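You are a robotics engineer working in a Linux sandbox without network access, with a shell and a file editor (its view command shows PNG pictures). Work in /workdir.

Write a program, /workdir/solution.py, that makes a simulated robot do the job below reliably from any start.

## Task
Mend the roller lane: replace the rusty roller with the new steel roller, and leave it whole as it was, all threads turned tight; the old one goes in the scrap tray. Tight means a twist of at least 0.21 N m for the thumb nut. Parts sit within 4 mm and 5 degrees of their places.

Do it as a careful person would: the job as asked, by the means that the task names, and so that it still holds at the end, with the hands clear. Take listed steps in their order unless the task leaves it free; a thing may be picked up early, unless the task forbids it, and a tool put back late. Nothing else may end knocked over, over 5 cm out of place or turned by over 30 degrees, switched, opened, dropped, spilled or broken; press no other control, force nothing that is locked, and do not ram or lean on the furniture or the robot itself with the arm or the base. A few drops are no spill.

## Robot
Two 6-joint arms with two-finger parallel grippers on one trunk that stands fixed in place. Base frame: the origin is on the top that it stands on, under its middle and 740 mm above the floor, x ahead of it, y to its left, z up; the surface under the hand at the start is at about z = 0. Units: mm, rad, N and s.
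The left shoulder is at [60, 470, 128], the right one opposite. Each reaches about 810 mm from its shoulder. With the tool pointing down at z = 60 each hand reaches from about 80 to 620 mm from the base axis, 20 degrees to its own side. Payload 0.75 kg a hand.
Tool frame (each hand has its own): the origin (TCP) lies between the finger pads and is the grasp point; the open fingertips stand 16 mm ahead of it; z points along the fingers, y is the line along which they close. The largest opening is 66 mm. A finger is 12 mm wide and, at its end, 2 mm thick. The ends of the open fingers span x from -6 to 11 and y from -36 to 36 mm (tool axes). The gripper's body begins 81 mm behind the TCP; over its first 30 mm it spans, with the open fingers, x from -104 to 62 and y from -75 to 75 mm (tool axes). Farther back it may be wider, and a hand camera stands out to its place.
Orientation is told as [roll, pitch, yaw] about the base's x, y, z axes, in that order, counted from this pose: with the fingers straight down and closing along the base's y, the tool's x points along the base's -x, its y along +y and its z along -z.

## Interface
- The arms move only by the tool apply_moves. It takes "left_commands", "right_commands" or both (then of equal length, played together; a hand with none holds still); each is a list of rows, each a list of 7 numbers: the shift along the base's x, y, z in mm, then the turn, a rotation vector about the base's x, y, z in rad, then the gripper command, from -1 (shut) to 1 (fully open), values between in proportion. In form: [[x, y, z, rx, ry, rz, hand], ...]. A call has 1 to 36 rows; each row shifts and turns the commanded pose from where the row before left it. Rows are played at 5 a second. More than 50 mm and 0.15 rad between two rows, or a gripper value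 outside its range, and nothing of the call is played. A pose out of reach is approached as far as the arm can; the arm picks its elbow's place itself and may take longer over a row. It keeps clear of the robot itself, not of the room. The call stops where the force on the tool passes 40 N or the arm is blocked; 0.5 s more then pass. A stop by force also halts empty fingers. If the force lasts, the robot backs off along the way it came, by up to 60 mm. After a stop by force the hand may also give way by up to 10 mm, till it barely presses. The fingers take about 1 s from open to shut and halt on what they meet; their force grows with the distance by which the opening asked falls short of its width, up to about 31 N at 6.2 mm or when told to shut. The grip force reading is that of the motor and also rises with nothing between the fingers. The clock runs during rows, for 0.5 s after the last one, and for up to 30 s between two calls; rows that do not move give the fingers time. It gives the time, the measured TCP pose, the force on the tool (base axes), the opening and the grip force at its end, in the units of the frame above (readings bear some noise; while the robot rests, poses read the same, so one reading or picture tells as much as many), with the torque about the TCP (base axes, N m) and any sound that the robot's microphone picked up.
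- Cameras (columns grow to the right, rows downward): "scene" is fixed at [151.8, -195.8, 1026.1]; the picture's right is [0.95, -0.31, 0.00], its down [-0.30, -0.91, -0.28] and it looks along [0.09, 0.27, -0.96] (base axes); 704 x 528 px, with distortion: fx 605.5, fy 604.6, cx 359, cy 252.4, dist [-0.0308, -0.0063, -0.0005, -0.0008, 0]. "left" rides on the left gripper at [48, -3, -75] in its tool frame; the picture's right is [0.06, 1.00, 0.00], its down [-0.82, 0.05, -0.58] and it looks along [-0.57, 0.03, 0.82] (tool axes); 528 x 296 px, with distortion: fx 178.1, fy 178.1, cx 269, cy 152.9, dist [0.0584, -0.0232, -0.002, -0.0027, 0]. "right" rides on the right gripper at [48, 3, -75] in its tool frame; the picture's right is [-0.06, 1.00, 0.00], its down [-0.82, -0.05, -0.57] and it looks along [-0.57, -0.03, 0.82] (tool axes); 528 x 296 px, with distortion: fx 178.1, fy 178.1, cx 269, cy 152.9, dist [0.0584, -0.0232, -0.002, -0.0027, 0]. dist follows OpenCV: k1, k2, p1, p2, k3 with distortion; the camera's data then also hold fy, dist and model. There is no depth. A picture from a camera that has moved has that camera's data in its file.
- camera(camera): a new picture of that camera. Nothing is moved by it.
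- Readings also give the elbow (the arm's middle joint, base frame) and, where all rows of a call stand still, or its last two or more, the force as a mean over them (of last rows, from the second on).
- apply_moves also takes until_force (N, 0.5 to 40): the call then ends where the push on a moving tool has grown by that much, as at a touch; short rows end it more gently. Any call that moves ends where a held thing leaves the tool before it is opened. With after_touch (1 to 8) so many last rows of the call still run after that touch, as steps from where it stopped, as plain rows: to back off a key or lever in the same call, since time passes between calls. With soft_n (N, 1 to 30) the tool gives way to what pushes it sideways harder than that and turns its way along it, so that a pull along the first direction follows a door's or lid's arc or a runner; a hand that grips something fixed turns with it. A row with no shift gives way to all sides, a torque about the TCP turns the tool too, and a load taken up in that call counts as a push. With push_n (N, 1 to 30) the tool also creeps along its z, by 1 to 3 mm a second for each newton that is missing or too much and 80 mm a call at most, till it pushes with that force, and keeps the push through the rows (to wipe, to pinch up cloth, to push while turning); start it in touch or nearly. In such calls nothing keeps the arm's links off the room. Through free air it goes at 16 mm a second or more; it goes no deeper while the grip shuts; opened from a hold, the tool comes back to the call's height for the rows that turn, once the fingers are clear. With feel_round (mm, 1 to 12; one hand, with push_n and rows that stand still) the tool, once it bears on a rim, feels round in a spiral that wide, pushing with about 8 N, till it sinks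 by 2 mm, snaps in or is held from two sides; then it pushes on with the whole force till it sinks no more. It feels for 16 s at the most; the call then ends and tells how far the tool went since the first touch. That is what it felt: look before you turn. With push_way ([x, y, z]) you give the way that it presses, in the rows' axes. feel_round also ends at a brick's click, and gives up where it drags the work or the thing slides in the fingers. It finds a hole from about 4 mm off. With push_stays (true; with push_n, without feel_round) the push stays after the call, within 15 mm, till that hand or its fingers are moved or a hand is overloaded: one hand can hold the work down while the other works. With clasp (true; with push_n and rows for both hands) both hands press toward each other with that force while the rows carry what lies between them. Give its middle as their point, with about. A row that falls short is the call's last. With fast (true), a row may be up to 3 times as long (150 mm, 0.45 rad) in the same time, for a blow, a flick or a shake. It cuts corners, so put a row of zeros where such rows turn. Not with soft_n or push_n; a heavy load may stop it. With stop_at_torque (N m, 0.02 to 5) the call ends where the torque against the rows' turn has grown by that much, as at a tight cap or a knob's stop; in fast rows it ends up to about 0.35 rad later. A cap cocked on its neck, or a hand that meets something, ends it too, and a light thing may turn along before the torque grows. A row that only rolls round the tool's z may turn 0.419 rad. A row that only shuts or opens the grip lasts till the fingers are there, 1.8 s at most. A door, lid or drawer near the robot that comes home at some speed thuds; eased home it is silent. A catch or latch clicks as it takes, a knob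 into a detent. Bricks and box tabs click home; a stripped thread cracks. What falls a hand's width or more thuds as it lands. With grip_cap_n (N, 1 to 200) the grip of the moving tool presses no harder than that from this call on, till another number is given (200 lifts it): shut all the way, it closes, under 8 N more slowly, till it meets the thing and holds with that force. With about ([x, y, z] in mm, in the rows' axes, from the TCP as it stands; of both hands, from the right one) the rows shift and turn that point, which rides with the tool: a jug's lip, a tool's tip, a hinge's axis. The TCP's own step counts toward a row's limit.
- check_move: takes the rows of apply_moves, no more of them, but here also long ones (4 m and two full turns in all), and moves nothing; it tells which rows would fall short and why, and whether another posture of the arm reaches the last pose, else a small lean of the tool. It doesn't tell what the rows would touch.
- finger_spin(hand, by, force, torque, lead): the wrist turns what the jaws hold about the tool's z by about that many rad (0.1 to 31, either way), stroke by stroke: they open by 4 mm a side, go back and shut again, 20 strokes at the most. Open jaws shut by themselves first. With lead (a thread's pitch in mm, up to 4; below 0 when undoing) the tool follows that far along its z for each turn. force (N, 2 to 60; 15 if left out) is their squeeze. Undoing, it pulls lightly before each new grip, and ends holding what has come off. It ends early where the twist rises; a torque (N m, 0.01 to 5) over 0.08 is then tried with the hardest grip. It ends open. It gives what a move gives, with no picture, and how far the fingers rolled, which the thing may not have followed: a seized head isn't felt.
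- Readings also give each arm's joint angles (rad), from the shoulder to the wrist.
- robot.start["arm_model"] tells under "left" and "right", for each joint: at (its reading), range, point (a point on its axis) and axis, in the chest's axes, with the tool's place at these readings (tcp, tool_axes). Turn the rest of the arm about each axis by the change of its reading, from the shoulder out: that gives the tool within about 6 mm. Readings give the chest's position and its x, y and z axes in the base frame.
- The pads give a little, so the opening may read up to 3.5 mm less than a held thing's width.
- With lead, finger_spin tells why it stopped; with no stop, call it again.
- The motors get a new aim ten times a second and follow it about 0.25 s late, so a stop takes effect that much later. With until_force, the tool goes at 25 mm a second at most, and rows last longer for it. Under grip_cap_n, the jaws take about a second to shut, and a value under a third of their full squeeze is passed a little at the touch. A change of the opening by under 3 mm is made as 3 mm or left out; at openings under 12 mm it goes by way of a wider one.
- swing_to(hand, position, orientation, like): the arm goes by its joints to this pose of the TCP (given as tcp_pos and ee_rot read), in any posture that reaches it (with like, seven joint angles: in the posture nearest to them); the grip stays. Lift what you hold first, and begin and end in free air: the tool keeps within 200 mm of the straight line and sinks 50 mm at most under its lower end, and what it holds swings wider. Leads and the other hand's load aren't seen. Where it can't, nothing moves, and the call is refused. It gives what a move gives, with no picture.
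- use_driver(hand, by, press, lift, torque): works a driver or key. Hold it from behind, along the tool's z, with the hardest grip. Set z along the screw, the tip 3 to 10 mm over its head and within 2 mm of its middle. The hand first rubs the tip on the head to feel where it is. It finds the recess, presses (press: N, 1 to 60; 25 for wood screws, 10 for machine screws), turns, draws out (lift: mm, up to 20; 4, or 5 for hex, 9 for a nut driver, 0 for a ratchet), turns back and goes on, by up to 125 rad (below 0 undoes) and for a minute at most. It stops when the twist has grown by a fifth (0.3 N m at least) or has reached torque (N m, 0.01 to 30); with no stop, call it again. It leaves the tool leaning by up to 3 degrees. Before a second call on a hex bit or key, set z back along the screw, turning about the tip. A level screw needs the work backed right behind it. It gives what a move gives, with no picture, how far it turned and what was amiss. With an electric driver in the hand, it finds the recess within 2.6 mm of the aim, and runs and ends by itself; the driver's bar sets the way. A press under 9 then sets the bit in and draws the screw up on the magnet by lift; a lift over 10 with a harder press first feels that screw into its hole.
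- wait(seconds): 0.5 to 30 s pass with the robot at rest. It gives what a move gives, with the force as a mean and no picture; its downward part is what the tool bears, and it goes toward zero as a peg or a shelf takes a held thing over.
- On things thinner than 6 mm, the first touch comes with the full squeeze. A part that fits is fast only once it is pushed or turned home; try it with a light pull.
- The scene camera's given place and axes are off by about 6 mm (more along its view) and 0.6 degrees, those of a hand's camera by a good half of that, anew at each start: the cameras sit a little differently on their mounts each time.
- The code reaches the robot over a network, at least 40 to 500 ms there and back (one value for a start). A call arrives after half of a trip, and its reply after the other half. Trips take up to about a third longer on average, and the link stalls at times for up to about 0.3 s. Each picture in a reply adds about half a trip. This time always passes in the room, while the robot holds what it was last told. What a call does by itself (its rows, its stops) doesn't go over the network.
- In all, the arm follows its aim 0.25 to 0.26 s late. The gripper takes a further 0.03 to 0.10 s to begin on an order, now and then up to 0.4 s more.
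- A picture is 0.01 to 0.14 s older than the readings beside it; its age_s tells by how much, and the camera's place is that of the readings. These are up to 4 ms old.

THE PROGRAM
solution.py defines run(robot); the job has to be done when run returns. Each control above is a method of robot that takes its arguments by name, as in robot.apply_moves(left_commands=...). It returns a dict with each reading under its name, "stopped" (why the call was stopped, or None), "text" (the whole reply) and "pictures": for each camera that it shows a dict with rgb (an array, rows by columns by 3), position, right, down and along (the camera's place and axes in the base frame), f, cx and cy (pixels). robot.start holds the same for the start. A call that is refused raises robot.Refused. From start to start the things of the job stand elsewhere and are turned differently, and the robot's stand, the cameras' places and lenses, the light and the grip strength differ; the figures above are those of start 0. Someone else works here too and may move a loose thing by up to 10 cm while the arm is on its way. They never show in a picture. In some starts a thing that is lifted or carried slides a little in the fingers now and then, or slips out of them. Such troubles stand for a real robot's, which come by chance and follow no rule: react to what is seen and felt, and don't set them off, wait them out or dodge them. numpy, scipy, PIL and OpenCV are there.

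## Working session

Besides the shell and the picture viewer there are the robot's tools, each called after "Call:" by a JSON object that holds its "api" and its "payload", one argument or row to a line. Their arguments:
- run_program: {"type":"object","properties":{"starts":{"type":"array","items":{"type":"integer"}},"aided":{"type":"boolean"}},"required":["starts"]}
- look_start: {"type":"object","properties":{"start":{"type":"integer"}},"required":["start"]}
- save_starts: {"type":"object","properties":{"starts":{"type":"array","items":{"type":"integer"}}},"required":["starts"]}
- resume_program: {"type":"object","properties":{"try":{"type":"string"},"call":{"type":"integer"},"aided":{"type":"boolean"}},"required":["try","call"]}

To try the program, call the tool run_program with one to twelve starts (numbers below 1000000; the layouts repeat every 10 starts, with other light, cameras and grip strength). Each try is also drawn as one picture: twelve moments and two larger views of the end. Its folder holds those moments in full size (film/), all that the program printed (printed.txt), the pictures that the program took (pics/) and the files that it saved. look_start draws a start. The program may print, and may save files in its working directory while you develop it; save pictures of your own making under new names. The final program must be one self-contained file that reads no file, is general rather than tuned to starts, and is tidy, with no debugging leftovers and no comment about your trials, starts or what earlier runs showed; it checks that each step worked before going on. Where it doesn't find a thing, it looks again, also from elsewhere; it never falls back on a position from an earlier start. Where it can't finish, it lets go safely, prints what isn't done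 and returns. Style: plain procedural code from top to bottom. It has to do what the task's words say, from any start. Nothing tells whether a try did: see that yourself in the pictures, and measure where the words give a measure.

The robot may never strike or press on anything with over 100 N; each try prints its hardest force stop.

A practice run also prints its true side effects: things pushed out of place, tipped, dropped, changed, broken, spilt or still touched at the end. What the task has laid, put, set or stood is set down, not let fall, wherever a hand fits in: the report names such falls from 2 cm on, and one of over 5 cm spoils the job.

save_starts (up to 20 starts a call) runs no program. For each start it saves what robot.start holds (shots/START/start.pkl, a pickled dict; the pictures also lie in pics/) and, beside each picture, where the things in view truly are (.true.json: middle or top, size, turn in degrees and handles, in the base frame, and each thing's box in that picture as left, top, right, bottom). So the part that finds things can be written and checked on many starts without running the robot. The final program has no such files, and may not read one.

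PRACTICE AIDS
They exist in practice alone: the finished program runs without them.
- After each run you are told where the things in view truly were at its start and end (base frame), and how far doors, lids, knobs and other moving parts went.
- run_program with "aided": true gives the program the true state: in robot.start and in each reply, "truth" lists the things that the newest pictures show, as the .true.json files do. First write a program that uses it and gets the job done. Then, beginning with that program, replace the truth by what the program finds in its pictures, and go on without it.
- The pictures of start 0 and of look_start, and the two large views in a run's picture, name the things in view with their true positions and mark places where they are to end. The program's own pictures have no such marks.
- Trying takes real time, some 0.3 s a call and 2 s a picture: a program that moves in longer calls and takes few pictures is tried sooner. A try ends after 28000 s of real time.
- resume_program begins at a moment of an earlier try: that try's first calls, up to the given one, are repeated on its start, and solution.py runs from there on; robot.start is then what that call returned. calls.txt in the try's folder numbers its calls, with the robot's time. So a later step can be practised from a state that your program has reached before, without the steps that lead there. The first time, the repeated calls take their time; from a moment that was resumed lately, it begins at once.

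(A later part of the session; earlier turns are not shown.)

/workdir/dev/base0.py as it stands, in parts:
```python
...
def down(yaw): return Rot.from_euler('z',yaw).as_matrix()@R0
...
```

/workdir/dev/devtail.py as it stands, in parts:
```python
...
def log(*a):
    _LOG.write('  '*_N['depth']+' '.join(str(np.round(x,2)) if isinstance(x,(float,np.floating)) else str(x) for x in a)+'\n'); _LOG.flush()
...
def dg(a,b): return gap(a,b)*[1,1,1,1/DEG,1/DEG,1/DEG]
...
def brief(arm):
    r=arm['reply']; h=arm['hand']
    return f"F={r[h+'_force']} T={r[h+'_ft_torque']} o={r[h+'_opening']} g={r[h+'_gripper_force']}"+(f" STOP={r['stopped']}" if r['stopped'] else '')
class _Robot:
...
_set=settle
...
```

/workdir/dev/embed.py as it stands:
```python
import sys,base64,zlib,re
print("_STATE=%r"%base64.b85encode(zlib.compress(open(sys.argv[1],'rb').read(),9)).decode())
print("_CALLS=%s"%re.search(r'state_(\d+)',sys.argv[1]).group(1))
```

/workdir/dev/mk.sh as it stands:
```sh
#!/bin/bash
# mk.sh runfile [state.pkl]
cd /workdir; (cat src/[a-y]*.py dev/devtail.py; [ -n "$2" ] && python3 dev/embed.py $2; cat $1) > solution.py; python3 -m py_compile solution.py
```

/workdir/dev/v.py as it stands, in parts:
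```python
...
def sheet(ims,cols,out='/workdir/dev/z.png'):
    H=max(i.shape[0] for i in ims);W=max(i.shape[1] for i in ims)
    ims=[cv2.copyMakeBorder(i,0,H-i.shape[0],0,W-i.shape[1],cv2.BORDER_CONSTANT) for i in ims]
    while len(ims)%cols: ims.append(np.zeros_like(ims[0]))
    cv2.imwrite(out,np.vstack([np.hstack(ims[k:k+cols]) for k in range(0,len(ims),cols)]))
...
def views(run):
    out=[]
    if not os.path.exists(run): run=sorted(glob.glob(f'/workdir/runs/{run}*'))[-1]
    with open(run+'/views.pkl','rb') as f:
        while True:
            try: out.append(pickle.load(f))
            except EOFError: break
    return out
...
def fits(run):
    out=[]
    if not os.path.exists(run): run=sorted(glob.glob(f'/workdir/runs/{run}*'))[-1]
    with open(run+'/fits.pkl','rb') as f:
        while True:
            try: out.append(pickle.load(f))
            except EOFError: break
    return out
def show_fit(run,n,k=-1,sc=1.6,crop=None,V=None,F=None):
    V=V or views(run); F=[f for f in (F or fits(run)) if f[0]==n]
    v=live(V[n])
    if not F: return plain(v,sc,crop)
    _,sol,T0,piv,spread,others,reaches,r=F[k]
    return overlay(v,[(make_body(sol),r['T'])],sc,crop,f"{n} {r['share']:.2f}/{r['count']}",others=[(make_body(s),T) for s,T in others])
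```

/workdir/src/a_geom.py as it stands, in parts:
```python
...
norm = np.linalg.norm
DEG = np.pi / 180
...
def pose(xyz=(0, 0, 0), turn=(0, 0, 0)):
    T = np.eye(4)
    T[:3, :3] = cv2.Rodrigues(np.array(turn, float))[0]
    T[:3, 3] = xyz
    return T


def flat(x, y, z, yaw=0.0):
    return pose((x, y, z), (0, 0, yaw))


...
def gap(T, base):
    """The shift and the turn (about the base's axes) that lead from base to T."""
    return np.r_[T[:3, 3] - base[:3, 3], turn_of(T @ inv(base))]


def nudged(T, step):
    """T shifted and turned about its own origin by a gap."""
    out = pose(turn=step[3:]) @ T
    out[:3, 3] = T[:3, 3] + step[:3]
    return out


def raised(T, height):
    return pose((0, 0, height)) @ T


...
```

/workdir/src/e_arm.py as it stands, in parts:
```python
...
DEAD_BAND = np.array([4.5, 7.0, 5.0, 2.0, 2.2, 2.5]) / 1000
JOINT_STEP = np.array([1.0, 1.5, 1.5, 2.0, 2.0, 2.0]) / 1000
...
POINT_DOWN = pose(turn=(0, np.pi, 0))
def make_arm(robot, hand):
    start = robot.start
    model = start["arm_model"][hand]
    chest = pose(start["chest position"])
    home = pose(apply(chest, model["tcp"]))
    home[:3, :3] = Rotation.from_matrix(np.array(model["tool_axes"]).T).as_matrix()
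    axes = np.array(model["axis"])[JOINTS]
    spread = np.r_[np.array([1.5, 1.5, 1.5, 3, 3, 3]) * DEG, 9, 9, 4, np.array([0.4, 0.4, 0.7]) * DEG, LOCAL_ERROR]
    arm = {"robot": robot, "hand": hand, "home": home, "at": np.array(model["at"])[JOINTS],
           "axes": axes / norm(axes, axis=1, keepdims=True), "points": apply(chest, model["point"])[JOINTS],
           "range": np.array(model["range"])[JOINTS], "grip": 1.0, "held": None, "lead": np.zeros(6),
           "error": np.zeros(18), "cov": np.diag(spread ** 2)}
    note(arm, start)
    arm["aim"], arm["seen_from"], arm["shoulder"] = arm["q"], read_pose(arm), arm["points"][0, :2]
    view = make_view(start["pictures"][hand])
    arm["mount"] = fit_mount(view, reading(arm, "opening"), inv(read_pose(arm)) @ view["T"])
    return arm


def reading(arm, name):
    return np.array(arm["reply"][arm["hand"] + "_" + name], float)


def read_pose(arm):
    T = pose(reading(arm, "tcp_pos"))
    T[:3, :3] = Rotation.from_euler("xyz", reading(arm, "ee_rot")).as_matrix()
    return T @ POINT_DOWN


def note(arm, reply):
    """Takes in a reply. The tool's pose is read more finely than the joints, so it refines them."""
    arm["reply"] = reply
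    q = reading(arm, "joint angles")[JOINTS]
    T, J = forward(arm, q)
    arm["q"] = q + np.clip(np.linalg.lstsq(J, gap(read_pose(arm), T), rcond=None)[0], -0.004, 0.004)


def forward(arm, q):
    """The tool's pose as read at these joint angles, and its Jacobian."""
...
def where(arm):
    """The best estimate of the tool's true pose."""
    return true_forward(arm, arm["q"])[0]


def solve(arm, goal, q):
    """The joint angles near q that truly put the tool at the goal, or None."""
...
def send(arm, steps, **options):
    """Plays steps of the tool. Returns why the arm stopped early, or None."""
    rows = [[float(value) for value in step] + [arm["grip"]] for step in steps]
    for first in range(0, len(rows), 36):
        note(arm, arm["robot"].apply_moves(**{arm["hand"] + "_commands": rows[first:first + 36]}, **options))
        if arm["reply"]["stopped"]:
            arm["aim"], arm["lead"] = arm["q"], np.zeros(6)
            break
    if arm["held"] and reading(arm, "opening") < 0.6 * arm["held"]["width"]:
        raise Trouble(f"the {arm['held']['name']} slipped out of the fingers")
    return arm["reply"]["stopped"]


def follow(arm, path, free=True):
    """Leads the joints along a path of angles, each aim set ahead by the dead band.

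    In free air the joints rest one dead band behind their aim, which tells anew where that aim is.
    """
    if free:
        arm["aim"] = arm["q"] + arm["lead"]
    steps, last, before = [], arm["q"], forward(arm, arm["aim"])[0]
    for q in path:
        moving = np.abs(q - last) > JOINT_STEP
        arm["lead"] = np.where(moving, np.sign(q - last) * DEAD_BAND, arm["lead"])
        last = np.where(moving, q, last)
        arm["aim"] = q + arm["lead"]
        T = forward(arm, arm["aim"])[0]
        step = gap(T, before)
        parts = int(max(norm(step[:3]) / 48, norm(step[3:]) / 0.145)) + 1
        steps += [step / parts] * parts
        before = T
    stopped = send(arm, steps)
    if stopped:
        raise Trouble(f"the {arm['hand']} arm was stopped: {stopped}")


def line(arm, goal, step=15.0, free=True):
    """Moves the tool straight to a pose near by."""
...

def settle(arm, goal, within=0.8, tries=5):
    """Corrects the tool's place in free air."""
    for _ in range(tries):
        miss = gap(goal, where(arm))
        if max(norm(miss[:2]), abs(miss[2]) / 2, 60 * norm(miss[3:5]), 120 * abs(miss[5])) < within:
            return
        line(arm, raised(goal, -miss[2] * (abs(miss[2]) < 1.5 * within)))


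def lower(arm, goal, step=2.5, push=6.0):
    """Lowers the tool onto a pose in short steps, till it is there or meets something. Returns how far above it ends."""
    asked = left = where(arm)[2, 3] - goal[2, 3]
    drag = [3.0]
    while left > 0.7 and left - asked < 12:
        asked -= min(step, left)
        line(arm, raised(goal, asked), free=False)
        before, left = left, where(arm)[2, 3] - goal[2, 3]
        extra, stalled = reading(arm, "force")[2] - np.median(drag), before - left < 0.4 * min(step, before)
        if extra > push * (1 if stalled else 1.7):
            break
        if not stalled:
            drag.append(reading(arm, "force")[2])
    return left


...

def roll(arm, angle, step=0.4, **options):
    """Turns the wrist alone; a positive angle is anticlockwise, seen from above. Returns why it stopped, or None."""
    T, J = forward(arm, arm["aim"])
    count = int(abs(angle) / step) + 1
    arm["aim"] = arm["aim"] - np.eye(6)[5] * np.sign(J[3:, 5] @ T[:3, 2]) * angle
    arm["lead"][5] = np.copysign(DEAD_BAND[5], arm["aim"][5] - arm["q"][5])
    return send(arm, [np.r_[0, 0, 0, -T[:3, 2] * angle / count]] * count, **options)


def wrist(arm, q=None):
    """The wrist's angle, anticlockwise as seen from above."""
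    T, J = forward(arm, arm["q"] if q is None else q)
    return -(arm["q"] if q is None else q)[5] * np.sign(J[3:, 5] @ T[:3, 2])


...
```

```bash
cd /workdir && python3 - <<'E'
p='src/e_arm.py'; s=open(p).read()
s=s.replace('''    arm["aim"], arm["seen_from"], arm["shoulder"] = arm["q"], read_pose(arm), arm["points"][0, :2]''','''    arm["aim"], arm["passed"], arm["command"] = arm["q"], arm["q"], POINT_DOWN
    arm["seen_from"], arm["shoulder"] = read_pose(arm), arm["points"][0, :2]''')
s=s.replace('''    rows = [[float(value) for value in step] + [arm["grip"]] for step in steps]
''','''    rows = [[float(value) for value in step] + [arm["grip"]] for step in steps]
    for step in steps:
        arm["command"] = pose(turn=step[3:]) @ arm["command"]
''')
s=s.replace('''            arm["aim"], arm["lead"] = arm["q"], np.zeros(6)
''','''            arm["aim"], arm["passed"], arm["lead"], arm["command"] = arm["q"], arm["q"], np.zeros(6), read_pose(arm)
''')
s=s.replace('''        arm["aim"] = arm["q"] + arm["lead"]
    steps, last, before = [], arm["q"], forward(arm, arm["aim"])[0]
    for q in path:
        moving = np.abs(q - last) > JOINT_STEP
        arm["lead"] = np.where(moving, np.sign(q - last) * DEAD_BAND, arm["lead"])
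        last = np.where(moving, q, last)
''','''        arm["aim"], arm["passed"] = arm["q"] + arm["lead"], arm["q"]
    steps, before = [], forward(arm, arm["aim"])[0]
    for q in path:
        moving = np.abs(q - arm["passed"]) > JOINT_STEP
        arm["lead"] = np.where(moving, np.sign(q - arm["passed"]) * DEAD_BAND, arm["lead"])
        arm["passed"] = np.where(moving, q, arm["passed"])
''')
a=s.index('def settle'); b=s.index('def lower')
s=s[:a]+'''def settle(arm, goal, within=0.8, tries=5):
    """Corrects the tool's place in free air. Each joint comes to its angle the way it turns for going down."""
    q = solve(arm, goal, arm["q"])
    way = np.where(solve(arm, raised(goal, -10), q) < q, -1, 1)
    for _ in range(tries):
        miss = gap(goal, where(arm))
        if max(norm(miss[:2]), abs(miss[2]) / 2, 60 * norm(miss[3:5]), 120 * abs(miss[5])) < within:
            return
        wrong = ((q - arm["q"]) * way < -JOINT_STEP) | (arm["lead"] * way <= 0)
        behind = np.where(wrong, way * np.minimum(way * arm["q"], way * q) - 3 * way * JOINT_STEP, arm["q"])
        follow(arm, [behind, behind, q] if wrong.any() else [q])


'''+s[b:]
open(p,'w').write(s)
E
cat > dev/x7.py <<'E'
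def run(robot):
    robot=_Robot(robot); arm=make_arm(robot,'left'); rng=np.random.default_rng(0)
    def sweep(tag,exact):
        log(tag,'cmd-aim tilt',(arm['command'][:2,2]-forward(arm,arm['aim'])[0][:2,2])/DEG)
        q0=arm['q'].copy(); T0=read_pose(arm)
        for a in (-1.35,-1.35,1.35,1.35,1.35,1.35,-2.7):
            z=arm['command'][:3,2] if exact else forward(arm,arm['aim'])[0][:3,2]
            T,J=forward(arm,arm['aim']); arm['aim']=arm['aim']-np.eye(6)[5]*np.sign(J[3:,5]@T[:3,2])*a
            n=int(abs(a)/0.4)+1
            send(arm,[np.r_[0,0,0,-z*a/n]]*n)
            log(' q6',arm['q'][5],'dq',1000*(arm['q']-q0)[:5],'dp',read_pose(arm)[:3,3]-T0[:3,3],'tilt',(read_pose(arm)[:2,2]-T0[:2,2])/DEG,brief(arm))
    def tests(G):
        for k in range(10):
            g=pose(rng.normal(size=3)*2)@G; o=[]
            for i in range(4):
                _set(arm,g,0.01,1); o.append(np.round(dg(g,where(arm))[:3],1))
            log('settle',*o)
            if k%3==0:
                lower(arm,raised(g,-20)); line(arm,raised(g,4))
    G=flat(478,343,170,-0.29)@POINT_DOWN
    line(arm,G,30); settle(arm,G)
    sweep('exact',True); settle(arm,G); sweep('old',False)
    tests(G)
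    b=read_pose(arm); send(arm,[np.r_[0,0,3,0,0,0]]*8,until_force=0.5); log('after stop',dg(read_pose(arm),b),arm['reply']['text'][:400])
    b=read_pose(arm); note(arm,robot.wait(seconds=1)); log('wait',dg(read_pose(arm),b))
    b=read_pose(arm); send(arm,[np.zeros(6)]*2); log('zero rows',dg(read_pose(arm),b))
    sweep('after stop',True)
    b=read_pose(arm); note(arm,robot.swing_to(hand='left',position=list(reading(arm,'tcp_pos')),orientation=list(reading(arm,'ee_rot')))); log('swing',dg(read_pose(arm),b),arm['reply']['text'][:200])
    arm['command']=b; arm['aim']=arm['q']; sweep('after swing',True)
    G=flat(200,250,170,-1.0)@POINT_DOWN
    line(arm,G,30); settle(arm,G); sweep('near',True); tests(G)
E
dev/mk.sh dev/x7.py
```

```text
(no output)
```

Call:
{"api": "run_program", "payload": {
  "starts": [9],
  "aided": true
}}

```text
start 9: the program ran to its end; ended at 227 s after 208 calls; force stops 0; side effects: none; picture: runs/013_start9/film.png
truly, at the start (base frame, mm): roller lane frame middle [397.0, 387.0, 51.0], turned -121.0 degrees; steel roller middle [468.0, 506.0, 45.0], turned -121.0 degrees; steel roller middle [440.0, 458.0, 45.0], turned -121.0 degrees; steel roller middle [412.0, 411.0, 45.0], turned -121.0 degrees; steel roller middle [355.0, -76.0, 30.0], turned -90.0 degrees; steel roller middle [355.0, 316.0, 45.0], turned -121.0 degrees; steel roller middle [327.0, 269.0, 45.0], turned -121.0 degrees; keeper bar middle [324.0, 431.0, 56.0], turned -121.0 degrees; guide rail middle [324.0, 431.0, 75.0], turned -121.0 degrees; keeper bar middle [471.0, 344.0, 56.0], turned -121.0 degrees; guide rail middle [471.0, 344.0, 75.0], turned -121.0 degrees; thumb nut middle [324.0, 431.0, 96.0], turned -121.0 degrees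; thumb nut middle [471.0, 344.0, 96.0], turned -121.0 degrees; rusty roller middle [383.0, 364.0, 45.0], turned -121.0 degrees; scrap tray top [277.0, -182.0, 4.0], turned 103.0 degrees; scrap tray middle [277.0, -182.0, 18.0], turned 103.0 degrees
truly, at the end (base frame, mm): roller lane frame middle [397.0, 387.0, 51.0], turned -121.0 degrees; steel roller middle [468.0, 506.0, 45.0], turned -121.0 degrees; steel roller middle [440.0, 458.0, 45.0], turned -121.0 degrees; steel roller middle [412.0, 411.0, 45.0], turned -121.0 degrees; steel roller middle [355.0, -76.0, 30.0], turned -90.0 degrees; steel roller middle [355.0, 316.0, 45.0], turned -121.0 degrees; steel roller middle [327.0, 269.0, 45.0], turned -121.0 degrees; keeper bar middle [324.0, 431.0, 56.0], turned -121.0 degrees; guide rail middle [324.0, 431.0, 75.0], turned -121.0 degrees; keeper bar middle [471.0, 344.0, 56.0], turned -121.0 degrees; guide rail middle [471.0, 344.0, 75.0], turned -121.0 degrees; thumb nut middle [324.0, 431.0, 96.0], turned -121.0 degrees; thumb nut middle [471.0, 344.0, 96.0], turned -121.0 degrees; rusty roller middle [383.0, 364.0, 45.0], turned -121.0 degrees; scrap tray top [277.0, -182.0, 4.0], turned 103.0 degrees; scrap tray middle [277.0, -182.0, 18.0], turned 103.0 degrees
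```

```bash
cd /workdir && cat runs/013_start9/log.txt | cut -c1-240
```

```text
settle 5 [-1.3 -0.7 -0.5 -0.1 -0.1 -0.1]
exact cmd-aim tilt [ 1.17 -0.28]
 q6 -1.33 dq [ 0.8  -0.27  5.43  0.23 -3.42] dp [-0.7 -0.3 -1.5] tilt [-0.15 -0.02] F=[-0.4, 0.2, 2.1] T=[0.0, 0.0, 0.06] o=66.0 g=0.0
 q6 -2.68 dq [ 0.28  0.15  5.82  4.76 -3.22] dp [-1.1 -0.9 -1.8] tilt [-0.32 -0.21] F=[3.8, -2.0, 2.4] T=[0.14, 0.09, 0.11] o=66.0 g=0.0
 q6 -1.35 dq [ 0.49  0.74  9.68 -1.49 -2.2 ] dp [-1.7  0.5 -3.2] tilt [-0.47  0.19] F=[3.0, -0.3, 2.0] T=[-0.03, 0.17, -0.08] o=66.0 g=0.0
 q6 -0.0 dq [-0.52 -0.09 17.3   1.99 -5.22] dp [-2.9  0.7 -5.1] tilt [-0.69  0.09] F=[0.1, 1.1, 0.1] T=[0.02, 0.08, -0.08] o=66.0 g=0.2
 q6 1.34 dq [-1.05 -0.31 17.61  3.96 -7.33] dp [-2.7  0.5 -5.1] tilt [-0.63  0.  ] F=[-4.3, 0.6, 0.6] T=[0.03, 0.04, -0.09] o=66.0 g=0.1
 q6 2.7 dq [ -1.17  -0.14  20.01   3.83 -17.16] dp [-1.4  0.1 -5.9] tilt [-0.29 -0.12] F=[6.8, -1.9, 3.3] T=[-0.04, 0.09, -0.08] o=66.0 g=0.0
 q6 0.02 dq [ 0.11  0.29 19.76  4.26 -8.1 ] dp [-3.1  0.  -6. ] tilt [-0.73 -0.03] F=[-4.7, 0.2, -1.5] T=[-0.03, -0.06, 0.11] o=66.0 g=0.0
settle 3 [ 0.5 -0.1  0.3 -0.2 -0.1  0.2]
old cmd-aim tilt [ 1.24 -0.05]
 q6 -1.34 dq [-0.86  5.65  6.11 22.48  9.58] dp [-4.2 -3.1 -4.2] tilt [-1.59 -0.9 ] F=[-6.3, 1.9, -1.9] T=[0.04, -0.08, 0.09] o=66.0 g=0.0
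 q6 -2.69 dq [ -0.8   19.23 -12.77  17.98  37.1 ] dp [-4.6 -2.1 -4.4] tilt [-2.77 -0.25] F=[-9.9, 3.0, -3.3] T=[-0.04, -0.11, 0.08] o=66.0 g=0.0
 q6 -1.35 dq [-1.61 20.03  1.35 19.57  2.88] dp [-1.1 -3.1 -9.1] tilt [-1.7 -0.7] F=[8.7, -3.2, 0.2] T=[-0.01, -0.03, -0.09] o=66.0 g=0.0
 q6 0.01 dq [-0.9  19.06  0.99 -1.84  1.98] dp [ 0.3  0.7 -8.6] tilt [-1.18  0.47] F=[3.2, 0.3, -1.6] T=[-0.06, -0.09, -0.09] o=66.0 g=0.1
 q6 1.36 dq [  5.95  19.63  -6.5  -12.04  23.8 ] dp [-2.5  0.6 -6.5] tilt [-1.83  1.34] F=[-4.5, 2.1, -2.6] T=[0.04, -0.09, -0.08] o=66.0 g=0.1
 q6 2.7 dq [  6.26  23.15 -21.99  -1.39  42.84] dp [-3.3 -1.6 -3.4] tilt [-2.46  0.87] F=[-4.2, 1.3, -0.7] T=[0.04, 0.07, -0.09] o=66.0 g=0.1
 q6 0.03 dq [ 6.7  23.06 -6.23 -0.17  9.26] dp [-0.4 -2.9 -8.2] tilt [-1.42  0.46] F=[11.4, -3.1, 1.9] T=[-0.03, 0.12, 0.11] o=66.0 g=0.1
settle [ 0.6 -3.4 -4.8] [ 0.6 -1.2 -2.8] [-0.4  0.5 -0.4] [-0.9  0.6  0.3]
lower 17.9(0.7,-0.6):3 15.8(0.7,-0.8):4 12.7(0.8,-0.6):4 9.7(-0.1,-0.6):4 8.6(0.3,-0.6):4 5.6(0.2,-0.8):4 2.7(1.0,-0.7):4 0.0(0.4,-0.7):3
settle [-0.3  0.1 -1.3] [ 0.  -0.4 -1.7] [-0.2 -0.1 -2.6] [-0.1  0.7  0.1]
settle [1.  1.  0.2] [-2.  -0.6  1.1] [ 1.1 -1.3 -0.2] [-0.2  2.6 -0.2]
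settle [-0.4 -0.8  4. ] [ 0.5 -0.  -2.6] [ 1.   1.1 -1.6] [-1.  -2.7  0.6]
lower 17.6(1.0,2.7):4 15.3(1.0,2.7):4 13.5(1.0,2.6):3 10.5(0.6,2.6):4 7.6(1.4,2.5):4 5.2(0.9,2.5):4 3.2(1.6,2.3):4 1.3(1.6,2.2):3 -0.3(1.6,2.5):3
settle [-0.6  0.6 -2.6] [ 1.3 -2.   0.5] [-1.1  1.9 -1.3] [0.1 0.5 2.6]
settle [-1.1 -0.5 -3. ] [1.3 0.9 1.7] [ 0.5 -1.   2. ] [-0.1 -0.4 -0.4]
settle [-2.   1.1 -2. ] [ 1.2 -0.8  1.2] [-0.8  1.7  0.8] [ 0.1 -1.7  0.6]
lower 16.6(0.8,1.5):2 15.4(0.8,1.5):3 13.7(1.0,1.6):2 11.6(0.9,1.4):4 9.9(0.8,1.6):2 6.3(0.3,1.9):3 3.1(-0.4,2.3):2 2.4(0.1,2.2):2 -0.2(-0.2,2.1):3
settle [-0.6  0.7 -4.2] [2.7 1.8 0.6] [-3.  -1.3  0.5] [-0.4 -1.2  3.4]
settle [-0.5  1.6 -3.4] [-1.  -0.8 -1.5] [0.2 0.9 2.2] [1.  0.4 0.1]
settle [-0.8 -2.4 -0.7] [0.4 2.  0.3] [-0.   0.6 -0.5] [ 1.   0.3 -0.4]
lower 18.4(-0.7,0.4):2 16.0(-1.1,0.5):3 14.3(-0.6,0.3):3 12.2(-0.6,0.2):4 9.5(-0.7,0.5):4 8.2(-0.7,0.4):3 6.1(-0.9,0.5):3 2.2(-0.2,0.4):2 0.3(-0.4,0.1):3
STOPPED stopped in row 2 (left hand): the force on the tool changed by as much as was asked; the commanded pose now lies on the row's line, as far along as the tool got
after stop [ 1.9  -0.5   0.2  -0.13 -0.44 -0.11] t: 110.6
left_tcp_pos: [477.6, 341.8, 173.1]
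left_ee_rot: [-0.002, 0.0, -0.291]
left_force: [6.8, -3.4, 2.8]
left_ft_torque: [0.0, 0.07, 0.06]
left_opening: 66.0
left_gripper_force: 0.1
left_joint angles: [0.297, 0.272, 0.0, 1.391, 0.002, 1.477, 0.005]
left_elbow: [192.0, 429.1, 401.0]
right_tcp_pos: [300.4, -470.5, 324.3]
right_ee_rot: [-0.002, 0.019, -0.007]
right_force: [-0.6, -0.6, 0.5]
right_
wait [ 0.    0.2  -0.1  -0.03 -0.11 -0.  ]
zero rows [-0.1   0.    0.    0.03  0.11 -0.  ]
after stop cmd-aim tilt [0. 0.]
 q6 -1.35 dq [-14.19   1.34  -4.96  24.8   20.39] dp [-2.4  1.9  1. ] tilt [-1.36 -1.13] F=[-7.6, 1.5, -1.9] T=[-0.05, -0.02, 0.08] o=66.0 g=0.0
 q6 -2.69 dq [-13.78  20.45 -32.68  10.08  56.94] dp [-1.9  4.6  1. ] tilt [-2.71  0.16] F=[-10.5, 2.2, -4.2] T=[-0.1, -0.09, 0.08] o=66.0 g=0.1
 q6 -1.37 dq [-14.54  20.95 -14.23  26.47  20.36] dp [ 0.4  0.9 -4.8] tilt [-1.95 -1.06] F=[11.5, -3.7, 1.9] T=[0.1, 0.12, -0.05] o=66.0 g=0.0
 q6 -0.01 dq [-10.74   7.62   3.59   0.96  -6.17] dp [ 2.   4.1 -4.4] tilt [-0.29  0.03] F=[5.9, -1.0, -0.3] T=[-0.09, -0.09, -0.06] o=66.0 g=0.0
 q6 1.35 dq [  1.22   7.88  -7.54 -20.98  23.39] dp [-1.5  4.3 -1.1] tilt [-0.97  1.6 ] F=[-6.9, 3.3, -3.5] T=[-0.11, -0.07, -0.09] o=66.0 g=0.1
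 q6 2.7 dq [  3.29  22.34 -37.1  -16.2   60.58] dp [-2.2  2.5  1.5] tilt [-2.31  1.7 ] F=[-5.8, 2.1, -1.7] T=[0.09, 0.07, -0.05] o=66.0 g=0.0
 q6 0.01 dq [ 3.91  3.89  8.72 -3.97 -9.57] dp [-0.2 -0.9 -4.3] tilt [-0.1   0.27] F=[7.5, -2.7, -0.3] T=[0.07, -0.03, 0.1] o=66.0 g=0.1
swing [-0.1   0.4  -3.3   0.04  0.53  0.  ] t: 124.2
left_tcp_pos: [477.2, 341.5, 165.4]
left_ee_rot: [0.0, 0.012, -0.286]
left_force: [0.4, 0.0, 3.3]
left_ft_torque: [0.05, -0.08, -0.12]
left_opening: 66.0
left_gripper_force: 0.1
left_joint an
after swing cmd-aim tilt [ 0.53 -0.04]
 q6 -1.32 dq [ 0.7   3.89  3.42 -5.26 -0.25] dp [-0.4  0.8 -2.7] tilt [-0.34  0.37] F=[1.9, -0.4, 2.0] T=[-0.08, 0.12, 0.09] o=66.0 g=0.1
 q6 -2.68 dq [-0.14  3.89  9.85 -1.9  -3.1 ] dp [-1.5  0.8 -4.6] tilt [-0.64  0.29] F=[-0.6, 0.5, 0.9] T=[0.04, 0.06, 0.12] o=66.0 g=0.0
 q6 -1.35 dq [ 0.56  3.16 10.87 -2.64 -6.8 ] dp [-1.   0.5 -4.6] tilt [-0.4   0.23] F=[3.4, -1.0, 1.7] T=[0.04, 0.14, -0.12] o=66.0 g=0.0
 q6 0.0 dq [ 0.55  4.6   9.17 -4.13 -0.76] dp [-1.6  1.1 -4.7] tilt [-0.64  0.44] F=[2.0, -0.4, 1.4] T=[0.09, 0.05, -0.07] o=66.0 g=0.0
 q6 1.36 dq [0.   4.32 8.63 1.57 3.27] dp [-2.6  0.5 -4.4] tilt [-0.94  0.24] F=[-5.1, 1.9, -0.9] T=[-0.02, 0.06, -0.11] o=66.0 g=0.1
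 q6 2.7 dq [ 0.17  3.6   8.93 -0.08 -1.89] dp [-1.7  0.4 -4.2] tilt [-0.66  0.23] F=[-0.9, 0.8, 0.7] T=[0.07, 0.1, -0.08] o=66.0 g=0.1
 q6 0.03 dq [ 1.16  4.89  8.64 -1.66 -6.49] dp [-0.6  0.  -4.7] tilt [-0.36  0.21] F=[0.7, -0.5, 1.3] T=[0.08, 0.04, 0.04] o=66.0 g=0.0
settle 1 [ 0.5 -0.  -1.  -0.2  0.1  0. ]
near cmd-aim tilt [ 0.71 -0.77]
 q6 -1.33 dq [ 0.77  0.29  2.47 -0.7  -4.47] dp [ 0.  -0.3 -0.8] tilt [ 0.03 -0.06] F=[0.4, -0.8, 1.1] T=[-0.06, -0.07, 0.08] o=66.0 g=0.0
 q6 -2.68 dq [ 0.17  1.01  2.51  0.06 -3.04] dp [-0.2  0.  -1. ] tilt [-0.08  0.08] F=[2.3, -4.3, 1.4] T=[-0.06, -0.06, 0.03] o=66.0 g=0.1
 q6 -1.35 dq [ 0.92 -0.23  3.96 -0.6  -0.43] dp [-0.7  0.7 -1.1] tilt [-0.13  0.18] F=[1.7, -0.8, 0.6] T=[0.09, 0.06, -0.09] o=66.0 g=0.1
 q6 0.01 dq [ 3.73  0.04  4.07 -1.01 -1.11] dp [-1.1  0.3 -1.2] tilt [-0.04  0.18] F=[0.0, 2.7, -0.4] T=[-0.1, -0.04, -0.06] o=66.0 g=0.0
 q6 1.35 dq [ 3.57  0.08  4.04 -1.14  1.13] dp [-1.3  0.8 -1.2] tilt [-0.09  0.34] F=[1.2, -0.6, -1.3] T=[-0.05, -0.1, -0.07] o=66.0 g=0.0
 q6 2.7 dq [ 3.3  -0.33  4.4  -1.38 -0.36] dp [-1.2  0.7 -1.2] tilt [-0.08  0.31] F=[0.2, -1.4, 0.7] T=[0.08, 0.04, -0.09] o=66.0 g=0.0
 q6 0.02 dq [ 3.37  0.6   3.93 -0.85  2.53] dp [-1.4  0.9 -1.3] tilt [-0.17  0.37] F=[-0.1, -0.2, 0.0] T=[0.04, 0.05, 0.08] o=66.0 g=0.0
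settle [-0.7 -0.1 -2.5] [ 0.8  0.9 -0.3] [-0.8 -0.5  0.3] [ 0.7 -0.8  1.3]
lower 16.2(-0.4,-0.2):4 13.8(-0.4,0.4):3 11.2(-0.2,0.2):4 9.5(-0.2,0.2):4 6.5(-0.3,0.1):3 4.2(0.1,-0.4):5 1.6(0.0,-0.4):4 0.0(-0.1,0.6):3
settle [-0.6  1.6  1. ] [-0.7  0.3 -0.9] [ 0.4  1.2 -1.9] [-0.5 -0.1  0.4]
settle [ 1.2 -1.  -0.6] [-0.5 -1.3  1.9] [ 0.7  1.5 -2.3] [-0.4  0.   0.7]
settle [ 0.7 -0.6  0.5] [-0.9  0.3 -0.4] [ 0.1 -0.2  1. ] [ 0.1  0.6 -0.1]
lower 18.8(0.0,-1.0):4 15.8(-0.5,-0.1):3 14.3(-0.4,-0.2):4 10.9(-0.3,-0.4):3 8.8(-0.3,-0.5):4 5.9(-0.3,-0.2):3 3.4(-0.2,-0.4):3 1.0(-0.2,-0.2):4 0.7(-0.1,-0.3):3
settle [-1.2  1.1 -2.7] [0.7 0.4 1.1] [-0.3 -1.  -0.7] [0.7 0.2 1.1]
settle [-0.5  2.   0.1] [-0.1 -1.8 -1.2] [-0.7 -0.5  1.1] [0.4 1.1 0. ]
settle [ 1.4 -0.1 -0.3] [-0.3 -1.   0.4] [0.6 0.5 1. ] [-0.6 -1.   0.3]
lower 18.6(1.1,0.1):3 16.2(1.0,-0.0):3 14.7(0.2,-0.7):4 12.1(0.2,-0.7):3 9.5(-0.1,-0.5):4 7.0(0.1,-0.5):4 4.5(0.1,-0.6):4 0.9(-0.0,-0.6):3 -0.4(-0.1,-0.7):4
settle [-2.1  0.4 -1.7] [-0.1  0.7  0.8] [-0.3 -0.6  1.5] [ 0.4  0.5 -0.6]
settle [ 0.4 -0.6  1. ] [ 0.8 -0.  -1.3] [-1.4 -1.2  0.7] [-0.1  1.3  1.5]
settle [ 0.7  0.7 -2.1] [ 0.7  0.6 -0.1] [ 0.9 -0.7  1.4] [-0.4  0.4 -0.3]
lower 18.7(0.4,-0.3):2 16.3(0.8,0.4):2 14.6(0.8,0.1):3 13.1(1.2,-0.1):4 10.7(1.1,0.1):3 7.9(1.1,-0.0):3 5.6(0.6,0.6):3 2.8(0.8,0.5):3 0.3(1.4,-0.5):4
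```

```bash
cd /workdir && cat > dev/z.py <<'E'
exec(open('dev/v.py').read())
np.set_printoptions(precision=1,linewidth=250)
for run in ('009_start7','009_start2'):
    out,arm=pickle.load(open(f'runs/{run}/log.pkl','rb'))
    idx=[i for i,o in enumerate(out) if o[0]=='go']
    for i0 in idx:
        seq=[o for o in out[i0:i0+36]]
        A=np.array([o[1] for o in seq]); Q=np.array([o[2] for o in seq])
        print(run,i0,'aim',np.round(1000*(A[:,0]-A[0,0])).astype(int))
        for j in range(6): print('  q',j,np.round(1000*(Q[:,j]-Q[0,j])).astype(int))
E
python3 dev/z.py
```

```text
009_start7 0 aim [  0   2   4   6   8  10  12  14  16  18  20  22  24  26  28  26  24  22  20  18  16  14  12  10   8   6   4   2   0  -2  -4  -6  -8 -10 -12 -12]
  q 0 [ 0  5  5  8  8  8 10 15 20 20 22 27 29 29 31 31 31 31 31 29 27 26 26 20 20 19 13 13 12 10 10  6  6  6  1  1]
  q 1 [  0  -2  -2  -2  -2  -2   0   0   4   5   7   7   7   9  14  16  18  18  18  16  14  14  14  14   9   7   7   0   0   0  -3  -3  -3  -7 -12 -12]
  q 2 [ 0  9 10 10 16 17 19 21 23 24 26 26 31 33 33 35 35 35 35 33 33 31 26 24 24 23 21 19 19 14 12 12  9  7  5  5]
  q 3 [  0   0   3   3   5  12  12  12  12  17  19  19  19  24  24  24  24  24  24  21  17  14  10  10   5   5   5   3   0   0  -2  -4  -6 -11 -11 -11]
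  q 4 [  0  -6  -2  -2  -6   0   5   5   7   8  12  14  12  12  17  21  17  12  14  12  10   8   8   7   3   1   1  -6  -6  -4 -11 -13 -11 -14 -20 -20]
  q 5 [  0  -2  -2  -2  -2   0   2   7  12  12  14  21  23  23  26  26  23  21  21  17  16  16  16   7   7   2  -2  -3  -5  -7  -9 -12 -10 -10 -16 -17]
009_start7 78 aim [  0   2   4   6   8  10  12  14  16  18  20  22  24  26  28  26  24  22  20  18  16  14  12  10   8   6   4   2   0  -2  -4  -6  -8 -10 -12 -12]
  q 0 [  0   0   0   0   0   2   2   2   4   7   9  11  12  14  16  16  16  16  16  16  14  14  12  11   9   7   4   2   0  -2  -5  -7  -9  -9 -14 -16]
  q 1 [ 0  3  5 10 12 12 17 17 17 17 17 24 26 26 29 31 31 31 31 31 31 31 31 31 31 29 29 26 24 24 24 24 19 17 12 12]
  q 2 [  0  -3  -5  -5  -5  -5  -5  -5  -5   0   4   5   5   5   5   5   5   5   5   5   4   2  -2  -2  -5  -9 -12 -12 -14 -14 -15 -19 -21 -21 -24 -24]
  q 3 [ 0  0  7  6 11 11 13 13 16 18 21 21 23 25 27 27 27 23 20 20 20 16 16 13 13  9  9  7  7  6  2  0 -3 -6 -5 -5]
  q 4 [ 0  3  7 12 14 17 24 22 24 22 22 29 31 31 36 36 38 35 35 31 31 22 24 14 19 14 15  8 10  7  7  7  3  3 -2 -4]
  q 5 [  0   4   4  11  11  14  14  16  16  20  21  25  27  28  32  34  32  28  28  28  25  25  20  18  16  14  11   9   7   4   2   0  -3  -3 -10 -10]
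009_start2 0 aim [  0   2   4   6   8  10  12  14  16  18  20  22  24  26  28  26  24  22  20  18  16  14  12  10   8   6   4   2   0  -2  -4  -6  -8 -10 -12 -12]
  q 0 [  0   0   0   0   0   0   1   1   3   8  14  14  14  15  21  21  21  21  19  15  14  10  10   8   5   5   3   0   0   0  -4  -5  -5 -12 -12 -12]
  q 1 [ 0 -2 -2 -2 -2 -2 -2  1  3  5  7  8 10 10 12 14 14 14 15 15 14 14 14 10 10 10  5  5  3  0  0 -4 -9 -9 -9 -9]
  q 2 [ 0  4  4  6  7  9  9 11 11 13 16 20 21 21 23 25 25 25 25 25 23 23 20 18 18 14 14  7  7  6  0  0  0 -1 -5 -7]
  q 3 [  0   2   3   3   3   9   9  16  16  16  16  21  21  21  23  26  23  23  19  19  19  12  12  12   9   7   7   3   0   0   0  -7  -7  -7 -12 -14]
  q 4 [ 0 -2  7  5  5 12 12 14 19 19 19 23 24 26 28 30 30 30 26 24 19 19 19 10 10 12  7  9  7  3  3  0 -5 -4 -7 -7]
  q 5 [  0  -2  -2  -2  -2   0   2   2   5  12  16  16  19  19  24  23  21  21  17  14  10   7   5   2   2   2   0  -3  -3  -7 -10 -12 -12 -19 -19 -19]
009_start2 78 aim [  0   2   4   6   8  10  12  14  16  18  20  22  24  26  28  26  24  22  20  18  16  14  12  10   8   6   4   2   0  -2  -4  -6  -8 -10 -12 -12]
  q 0 [  0   0   0   0   0   0   1   3   7   7  10  12  14  14  19  19  19  19  19  19  15  14  12   8   7   5   3   0   0   0  -2  -4  -7  -9  -9 -11]
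  q 1 [ 0  4  9 16 16 18 18 19 21 25 28 30 33 33 33 35 35 35 35 35 35 35 35 35 33 33 33 32 30 30 25 25 23 21 21 19]
  q 2 [  0  -2  -2  -3  -3  -3  -3  -3   0   0   2   2   4   5  14  14  14  14  14  12   5   5   2   0   0   0  -3  -3 -10 -12 -14 -14 -15 -19 -19 -24]
  q 3 [  0   0   0   4   4   7   7  11  11  14  14  19  19  23  23  26  23  19  19  14  14  14  14  12  12   5   5   2   2  -3  -5  -5  -7  -7 -12 -12]
  q 4 [ 0  1  3 14 10 15 12 12 17 17 24 24 28 28 24 29 24 24 22 19 26 15 19 15 12  8 12  3  7  7 -4  0 -9 -4 -4 -4]
  q 5 [ 0  2 11 11 11 11 12 14 19 21 25 26 30 30 33 33 30 30 28 28 23 21 19 14 11 11 11  7  5  5  5  2 -2 -3 -5 -5]
```

```bash
cd /workdir && python3 - <<'E'
p='src/e_arm.py'; s=open(p).read()
s=s.replace('''arm["aim"], arm["passed"], arm["command"] = arm["q"], arm["q"], POINT_DOWN''','''arm["aim"], arm["passed"], arm["command"] = arm["q"], arm["q"], None''')
s=s.replace('''    for step in steps:
        arm["command"] = pose(turn=step[3:]) @ arm["command"]
''','''    for step in steps if arm["command"] is not None else []:
        arm["command"] = pose(turn=step[3:]) @ arm["command"]
''')
s=s.replace('''            arm["aim"], arm["passed"], arm["lead"], arm["command"] = arm["q"], arm["q"], np.zeros(6), read_pose(arm)
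''','''            arm["aim"], arm["passed"], arm["lead"] = arm["q"], arm["q"], np.zeros(6)
            if "stop_at_torque" not in options or "measured" in arm["reply"]["stopped"]:
                arm["command"] = None
''')
a=s.index('def settle'); b=s.index('def lower')
s=s[:a]+'''def settle(arm, goal, within=1.5):
    """Corrects the tool's pose in free air."""
    for _ in range(6):
        miss = gap(goal, where(arm))
        if max(norm(miss[:2]), abs(miss[2]), 130 * norm(miss[3:5]), 100 * abs(miss[5])) < within:
            return
        line(arm, nudged(goal, -0.15 * miss))


def trim(arm, goal, within=0.5):
    """Corrects the tool's place and heading more finely, with the joints of the wrist alone."""
    for _ in range(6):
        miss = gap(goal, where(arm))[[0, 1, 5]]
        if max(norm(miss[:2]), 110 * abs(miss[2])) < within:
            return
        step = np.linalg.solve(forward(arm, arm["q"])[1][[0, 1, 5], 3:], miss)
        follow(arm, [arm["q"] + np.r_[0, 0, 0, np.clip(0.75 * step, -0.012, 0.012)]])


'''+s[b:]
a=s.index('def roll'); b=s.index('def wrist')
s=s[:a]+'''def learn_command(arm):
    """Tells the arm a pose outright, in free air. The wrist can turn alone only about the axis that was told."""
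    if arm["command"] is None:
        command = read_pose(arm)
        note(arm, arm["robot"].swing_to(hand=arm["hand"], position=list(command[:3, 3] + [0, 0, 8]),
                                        orientation=list(reading(arm, "ee_rot")), like=list(reading(arm, "joint angles"))))
        arm["aim"], arm["passed"], arm["lead"], arm["command"] = arm["q"], arm["q"], np.zeros(6), command


def roll(arm, angle, step=0.4, **options):
    """Turns the wrist alone; a positive angle is anticlockwise, seen from above. Returns why it stopped, or None."""
    T, J = forward(arm, arm["aim"])
    count = int(abs(angle) / step) + 1
    change = -np.eye(6)[5] * np.sign(J[3:, 5] @ T[:3, 2]) * angle
    arm["aim"], arm["passed"] = arm["aim"] + change, arm["passed"] + change
    arm["lead"][5] = np.copysign(DEAD_BAND[5], change[5])
    axis = (T if arm["command"] is None else arm["command"])[:3, 2]
    return send(arm, [np.r_[0, 0, 0, -axis * angle / count]] * count, **options)


'''+s[b:]
open(p,'w').write(s)
E
cat > dev/x7.py <<'E'
def run(robot):
    robot=_Robot(robot); arm=make_arm(robot,'left'); rng=np.random.default_rng(0)
    def tests(G):
        for k in range(10):
            g=pose(rng.normal(size=3)*2)@G
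            line(arm,raised(g,20)); line(arm,g); settle(arm,g); c=_N['calls']; trim(arm,g); log('trim',_N['calls']-c,dg(g,where(arm)))
            lower(arm,raised(g,-8))
    for G in (flat(478,343,130,-0.29+1.5)@POINT_DOWN,flat(200,250,130,-1.0)@POINT_DOWN):
        line(arm,raised(G,40),30); learn_command(arm); settle(arm,raised(G,40))
        w=wrist(arm); roll(arm,-2.7-w); roll(arm,5.4); roll(arm,-5.4); roll(arm,w-wrist(arm))
        tests(G)
E
dev/mk.sh dev/x7.py
```

```text
(no output)
```

Call:
{"api": "run_program", "payload": {
  "starts": [9],
  "aided": true
}}

```text
start 9: the program ran to its end; ended at 202 s after 221 calls; force stops 0; side effects: none; picture: runs/014_start9/film.png
truly, at the start (base frame, mm): roller lane frame middle [397.0, 387.0, 51.0], turned -121.0 degrees; steel roller middle [468.0, 506.0, 45.0], turned -121.0 degrees; steel roller middle [440.0, 458.0, 45.0], turned -121.0 degrees; steel roller middle [412.0, 411.0, 45.0], turned -121.0 degrees; steel roller middle [355.0, -76.0, 30.0], turned -90.0 degrees; steel roller middle [355.0, 316.0, 45.0], turned -121.0 degrees; steel roller middle [327.0, 269.0, 45.0], turned -121.0 degrees; keeper bar middle [324.0, 431.0, 56.0], turned -121.0 degrees; guide rail middle [324.0, 431.0, 75.0], turned -121.0 degrees; keeper bar middle [471.0, 344.0, 56.0], turned -121.0 degrees; guide rail middle [471.0, 344.0, 75.0], turned -121.0 degrees; thumb nut middle [324.0, 431.0, 96.0], turned -121.0 degrees; thumb nut middle [471.0, 344.0, 96.0], turned -121.0 degrees; rusty roller middle [383.0, 364.0, 45.0], turned -121.0 degrees; scrap tray top [277.0, -182.0, 4.0], turned 103.0 degrees; scrap tray middle [277.0, -182.0, 18.0], turned 103.0 degrees
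truly, at the end (base frame, mm): roller lane frame middle [397.0, 387.0, 51.0], turned -121.0 degrees; steel roller middle [468.0, 506.0, 45.0], turned -121.0 degrees; steel roller middle [440.0, 458.0, 45.0], turned -121.0 degrees; steel roller middle [412.0, 411.0, 45.0], turned -121.0 degrees; steel roller middle [355.0, -76.0, 30.0], turned -90.0 degrees; steel roller middle [355.0, 316.0, 45.0], turned -121.0 degrees; steel roller middle [327.0, 269.0, 45.0], turned -121.0 degrees; keeper bar middle [324.0, 431.0, 56.0], turned -121.0 degrees; guide rail middle [324.0, 431.0, 75.0], turned -121.0 degrees; keeper bar middle [471.0, 344.0, 56.0], turned -121.0 degrees; guide rail middle [471.0, 344.0, 75.0], turned -121.0 degrees; thumb nut middle [324.0, 431.0, 96.0], turned -121.0 degrees; thumb nut middle [471.0, 344.0, 96.0], turned -121.0 degrees; rusty roller middle [383.0, 364.0, 45.0], turned -121.0 degrees; scrap tray top [277.0, -182.0, 4.0], turned 103.0 degrees; scrap tray middle [277.0, -182.0, 18.0], turned 103.0 degrees
```

```bash
cd /workdir && cat runs/014_start9/log.txt | cut -c1-200
```

```text
settle 3 [-0.8 -0.2 -0.5 -0.1  0.   0.1]
roll -4.2 got -4.19 shift [-2.4  1.  -1.2] tilt [ 0.  -0.3] F=[2.8, -2.1, -2.4] T=[0.0, -0.14, 0.09] o=66.0 g=0.0 
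roll 5.4 got 5.37 shift [-0.2  0.4  0.4] tilt [0. 0.] F=[8.3, -2.5, 0.0] T=[0.02, 0.06, -0.09] o=66.0 g=0.1 
roll -5.4 got -5.37 shift [0.7 0.3 0.4] tilt [ 0.3 -0. ] F=[1.6, -1.1, -1.5] T=[-0.06, -0.13, 0.1] o=66.0 g=0.1 
roll 4.19 got 4.16 shift [-0.4 -0.2  0.7] tilt [-0.1 -0.1] F=[4.7, -1.0, -0.7] T=[0.05, 0.09, -0.07] o=66.0 g=0.0 
settle 0 [ 1.2 -0.6  0.5 -0.2 -0.1 -0.5]
trim 3 [ 0.05 -0.06  3.08 -0.17 -0.12  0.11]
lower 4.1(1.6,-0.3):4 2.5(1.4,-0.4):3 -0.3(1.6,-0.5):3
settle 1 [-0.1 -0.7 -0.3 -0.1  0.3  0.1]
trim 6 [-1.29 -0.17 -0.08 -0.28  0.72  0.06]
lower 7.2(0.3,-0.9):-1 5.9(1.5,-0.8):1 5.2(2.4,-0.9):4 2.9(2.0,-0.9):4 0.8(2.2,-0.9):4 -1.2(1.7,-0.7):3
settle 2 [-0.2 -0.  -0.8  0.1  0.2  0.1]
trim 0 [-0.19 -0.01 -0.81  0.06  0.16  0.11]
lower 4.9(0.1,-0.9):2 3.2(0.8,-0.9):2 1.3(1.2,-1.3):3 0.2(1.0,-1.0):2
settle 3 [ 0.2 -0.7 -0.3 -0.1  0.  -0.1]
trim 1 [ 0.27 -0.15  0.68  0.08 -0.28 -0.17]
lower 3.6(0.2,-0.1):3 0.2(-0.6,0.0):3
settle 1 [-0.   0.3 -0.5 -0.   0.3  0.2]
trim 0 [-0.05  0.26 -0.49 -0.01  0.31  0.23]
lower 7.0(-0.2,-0.7):4 4.6(-0.3,-0.6):3 3.0(0.3,-1.1):3 -0.5(-0.2,-1.1):3
settle 4 [ 0.  -1.   0.1 -0.1  0.  -0.2]
trim 2 [ 0.14  0.21 -0.93  0.31  0.01 -0.06]
lower 8.8(2.0,-0.3):3 6.5(1.2,-0.4):3 3.6(0.9,-0.5):4 1.9(0.5,-0.5):4 0.6(1.2,-0.7):4
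settle 1 [-0.2  0.6 -1.   0.1  0.2  0. ]
trim 3 [ 0.22 -0.01  1.34  0.15  0.07  0.06]
lower 5.6(-0.1,-0.2):2 3.7(0.9,-0.4):2 0.9(0.4,-0.3):3 0.7(0.7,-0.3):2
settle 2 [ 0.5 -0.4  0.4  0.  -0.3  0.2]
trim 4 [-0.37  0.17  1.    0.27 -0.1  -0.06]
lower 5.9(1.6,0.4):3 3.8(2.2,0.1):3 1.4(2.4,0.2):3 -0.5(1.8,0.4):3
settle 1 [ 1.   0.2 -0.5 -0.1 -0.2  0.1]
trim 5 [ 0.41  0.09  2.61  0.11 -0.04  0.11]
lower 5.2(1.1,-0.4):3 5.3(2.0,-0.7):4 2.5(2.2,-0.8):4 0.3(1.8,-0.5):2
settle 3 [ 0.2 -0.6 -0.7 -0.   0.  -0.2]
trim 6 [-1.04  1.18 -2.56  0.58  0.09 -0.  ]
lower 7.4(0.8,-1.0):3 5.5(0.2,-2.0):3 3.9(0.1,-1.9):3 2.3(-0.1,-1.7):3 0.4(0.2,-1.8):3
settle 1 [ 0.1 -0.  -0.4 -0.  -0.2  0.2]
roll -2.7 got -2.68 shift [-1.3 -0.6 -0.4] tilt [0.1 0.1] F=[1.6, -3.9, 0.1] T=[-0.01, -0.13, 0.04] o=66.0 g=0.0 
roll 5.4 got 5.38 shift [-0.5  0.1 -0.1] tilt [-0.1 -0.1] F=[2.7, -4.0, -0.5] T=[-0.02, 0.02, -0.09] o=66.0 g=0.1 
roll -5.4 got -5.38 shift [0.5 0.4 0.3] tilt [ 0.4 -0.2] F=[-1.1, 0.3, -0.9] T=[-0.06, -0.14, 0.07] o=66.0 g=0.1 
roll 2.68 got 2.66 shift [-0.3  0.7 -0. ] tilt [0.  0.2] F=[-1.4, 1.6, -1.4] T=[-0.07, -0.03, -0.07] o=66.0 g=0.0 
settle 0 [-0.8  0.2 -0.6 -0.2  0.  -0.3]
trim 6 [ 1.58  0.08  1.28 -0.12 -0.55 -0.12]
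lower 3.7(-0.7,-1.1):3 0.9(-1.3,-0.3):2 0.8(-1.1,-0.7):3 0.7(-1.1,-0.6):2 0.2(-1.0,-1.4):3
settle 1 [-0.3 -0.8  0.1 -0.1 -0.2 -0.2]
trim 2 [-0.42 -0.27  0.61  0.18 -0.5  -0.12]
lower 6.5(0.7,0.1):4 4.0(0.2,-0.1):3 1.1(0.3,-0.0):4 0.2(0.6,-0.7):3
settle 1 [-0.3  1.3  0.5  0.2  0.3 -0. ]
trim 1 [ 0.09  0.44  0.67 -0.21  0.    0.  ]
lower 6.2(-1.1,-1.4):3 2.7(-1.0,-0.6):4 0.2(-0.8,-0.3):4
settle 1 [-0.7  0.5 -0.4 -0.  -0.4 -0.5]
trim 2 [-0.01 -0.42  2.13 -0.09 -0.4   0.11]
lower 3.6(1.5,0.3):3 1.8(1.4,0.5):3 -0.0(1.4,0.2):2
settle 2 [-0.9  0.4  0.2  0.1  0.1 -0.2]
trim 5 [-0.01  0.06 -0.27 -0.17  0.16  0.11]
lower 4.4(1.8,-0.5):4 2.5(2.1,-0.4):4 -0.2(2.0,-0.5):4
settle 1 [ 0.1  0.8  0.2 -0.   0.1 -0. ]
trim 5 [-0.23  0.22  1.52 -0.38  0.37  0.  ]
lower 5.2(0.5,-1.3):5 1.9(0.5,-1.4):3 -0.4(0.5,-1.2):3
settle 1 [-0.2 -0.1  1.   0.  -0.1  0.2]
trim 0 [-0.2  -0.07  1.01  0.01 -0.13  0.23]
lower 3.7(0.4,-0.1):4 1.6(0.6,-0.7):3 -0.4(0.6,-0.6):5
settle 1 [-1.1  0.5  1.2 -0.3  0.1  0. ]
trim 3 [-0.12  0.39  3.31 -0.44  0.05 -0.11]
lower 2.0(-0.5,-1.6):4 0.1(0.0,-1.2):5
settle 1 [ 0.9 -0.   0.5  0.  -0.3  0.2]
trim 4 [-0.38 -0.31  1.06 -0.    0.   -0.  ]
lower 5.3(0.8,-0.4):4 2.8(0.4,-0.2):4 0.8(0.7,-1.0):3 -0.5(0.7,-1.0):4
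settle 1 [-0.7  0.1  0.1  0.3  0.   0. ]
trim 6 [-0.41  0.13  1.78 -0.01  0.33  0.23]
lower 4.7(0.5,-0.0):3 2.3(1.0,-0.2):3 0.1(1.2,-0.3):5
```

```bash
cd /workdir && cat > dev/z.py <<'E'
exec(open('dev/v.py').read())
V=views('012_start9');F=fits('012_start9')
ims=[show_fit('',n,crop=(150,0,400,160),sc=3,V=V,F=F) for n in (14,15,16)]
V=views('012_start4');F=fits('012_start4')
ims+=[show_fit('',12,crop=(150,0,400,160),sc=3,V=V,F=F)]+[show_fit('',n,crop=(150,60,400,220),sc=3,V=V,F=F) for n in (25,51)]
sheet(ims,3)
E
python3 dev/z.py
```

```text
(no output)
```

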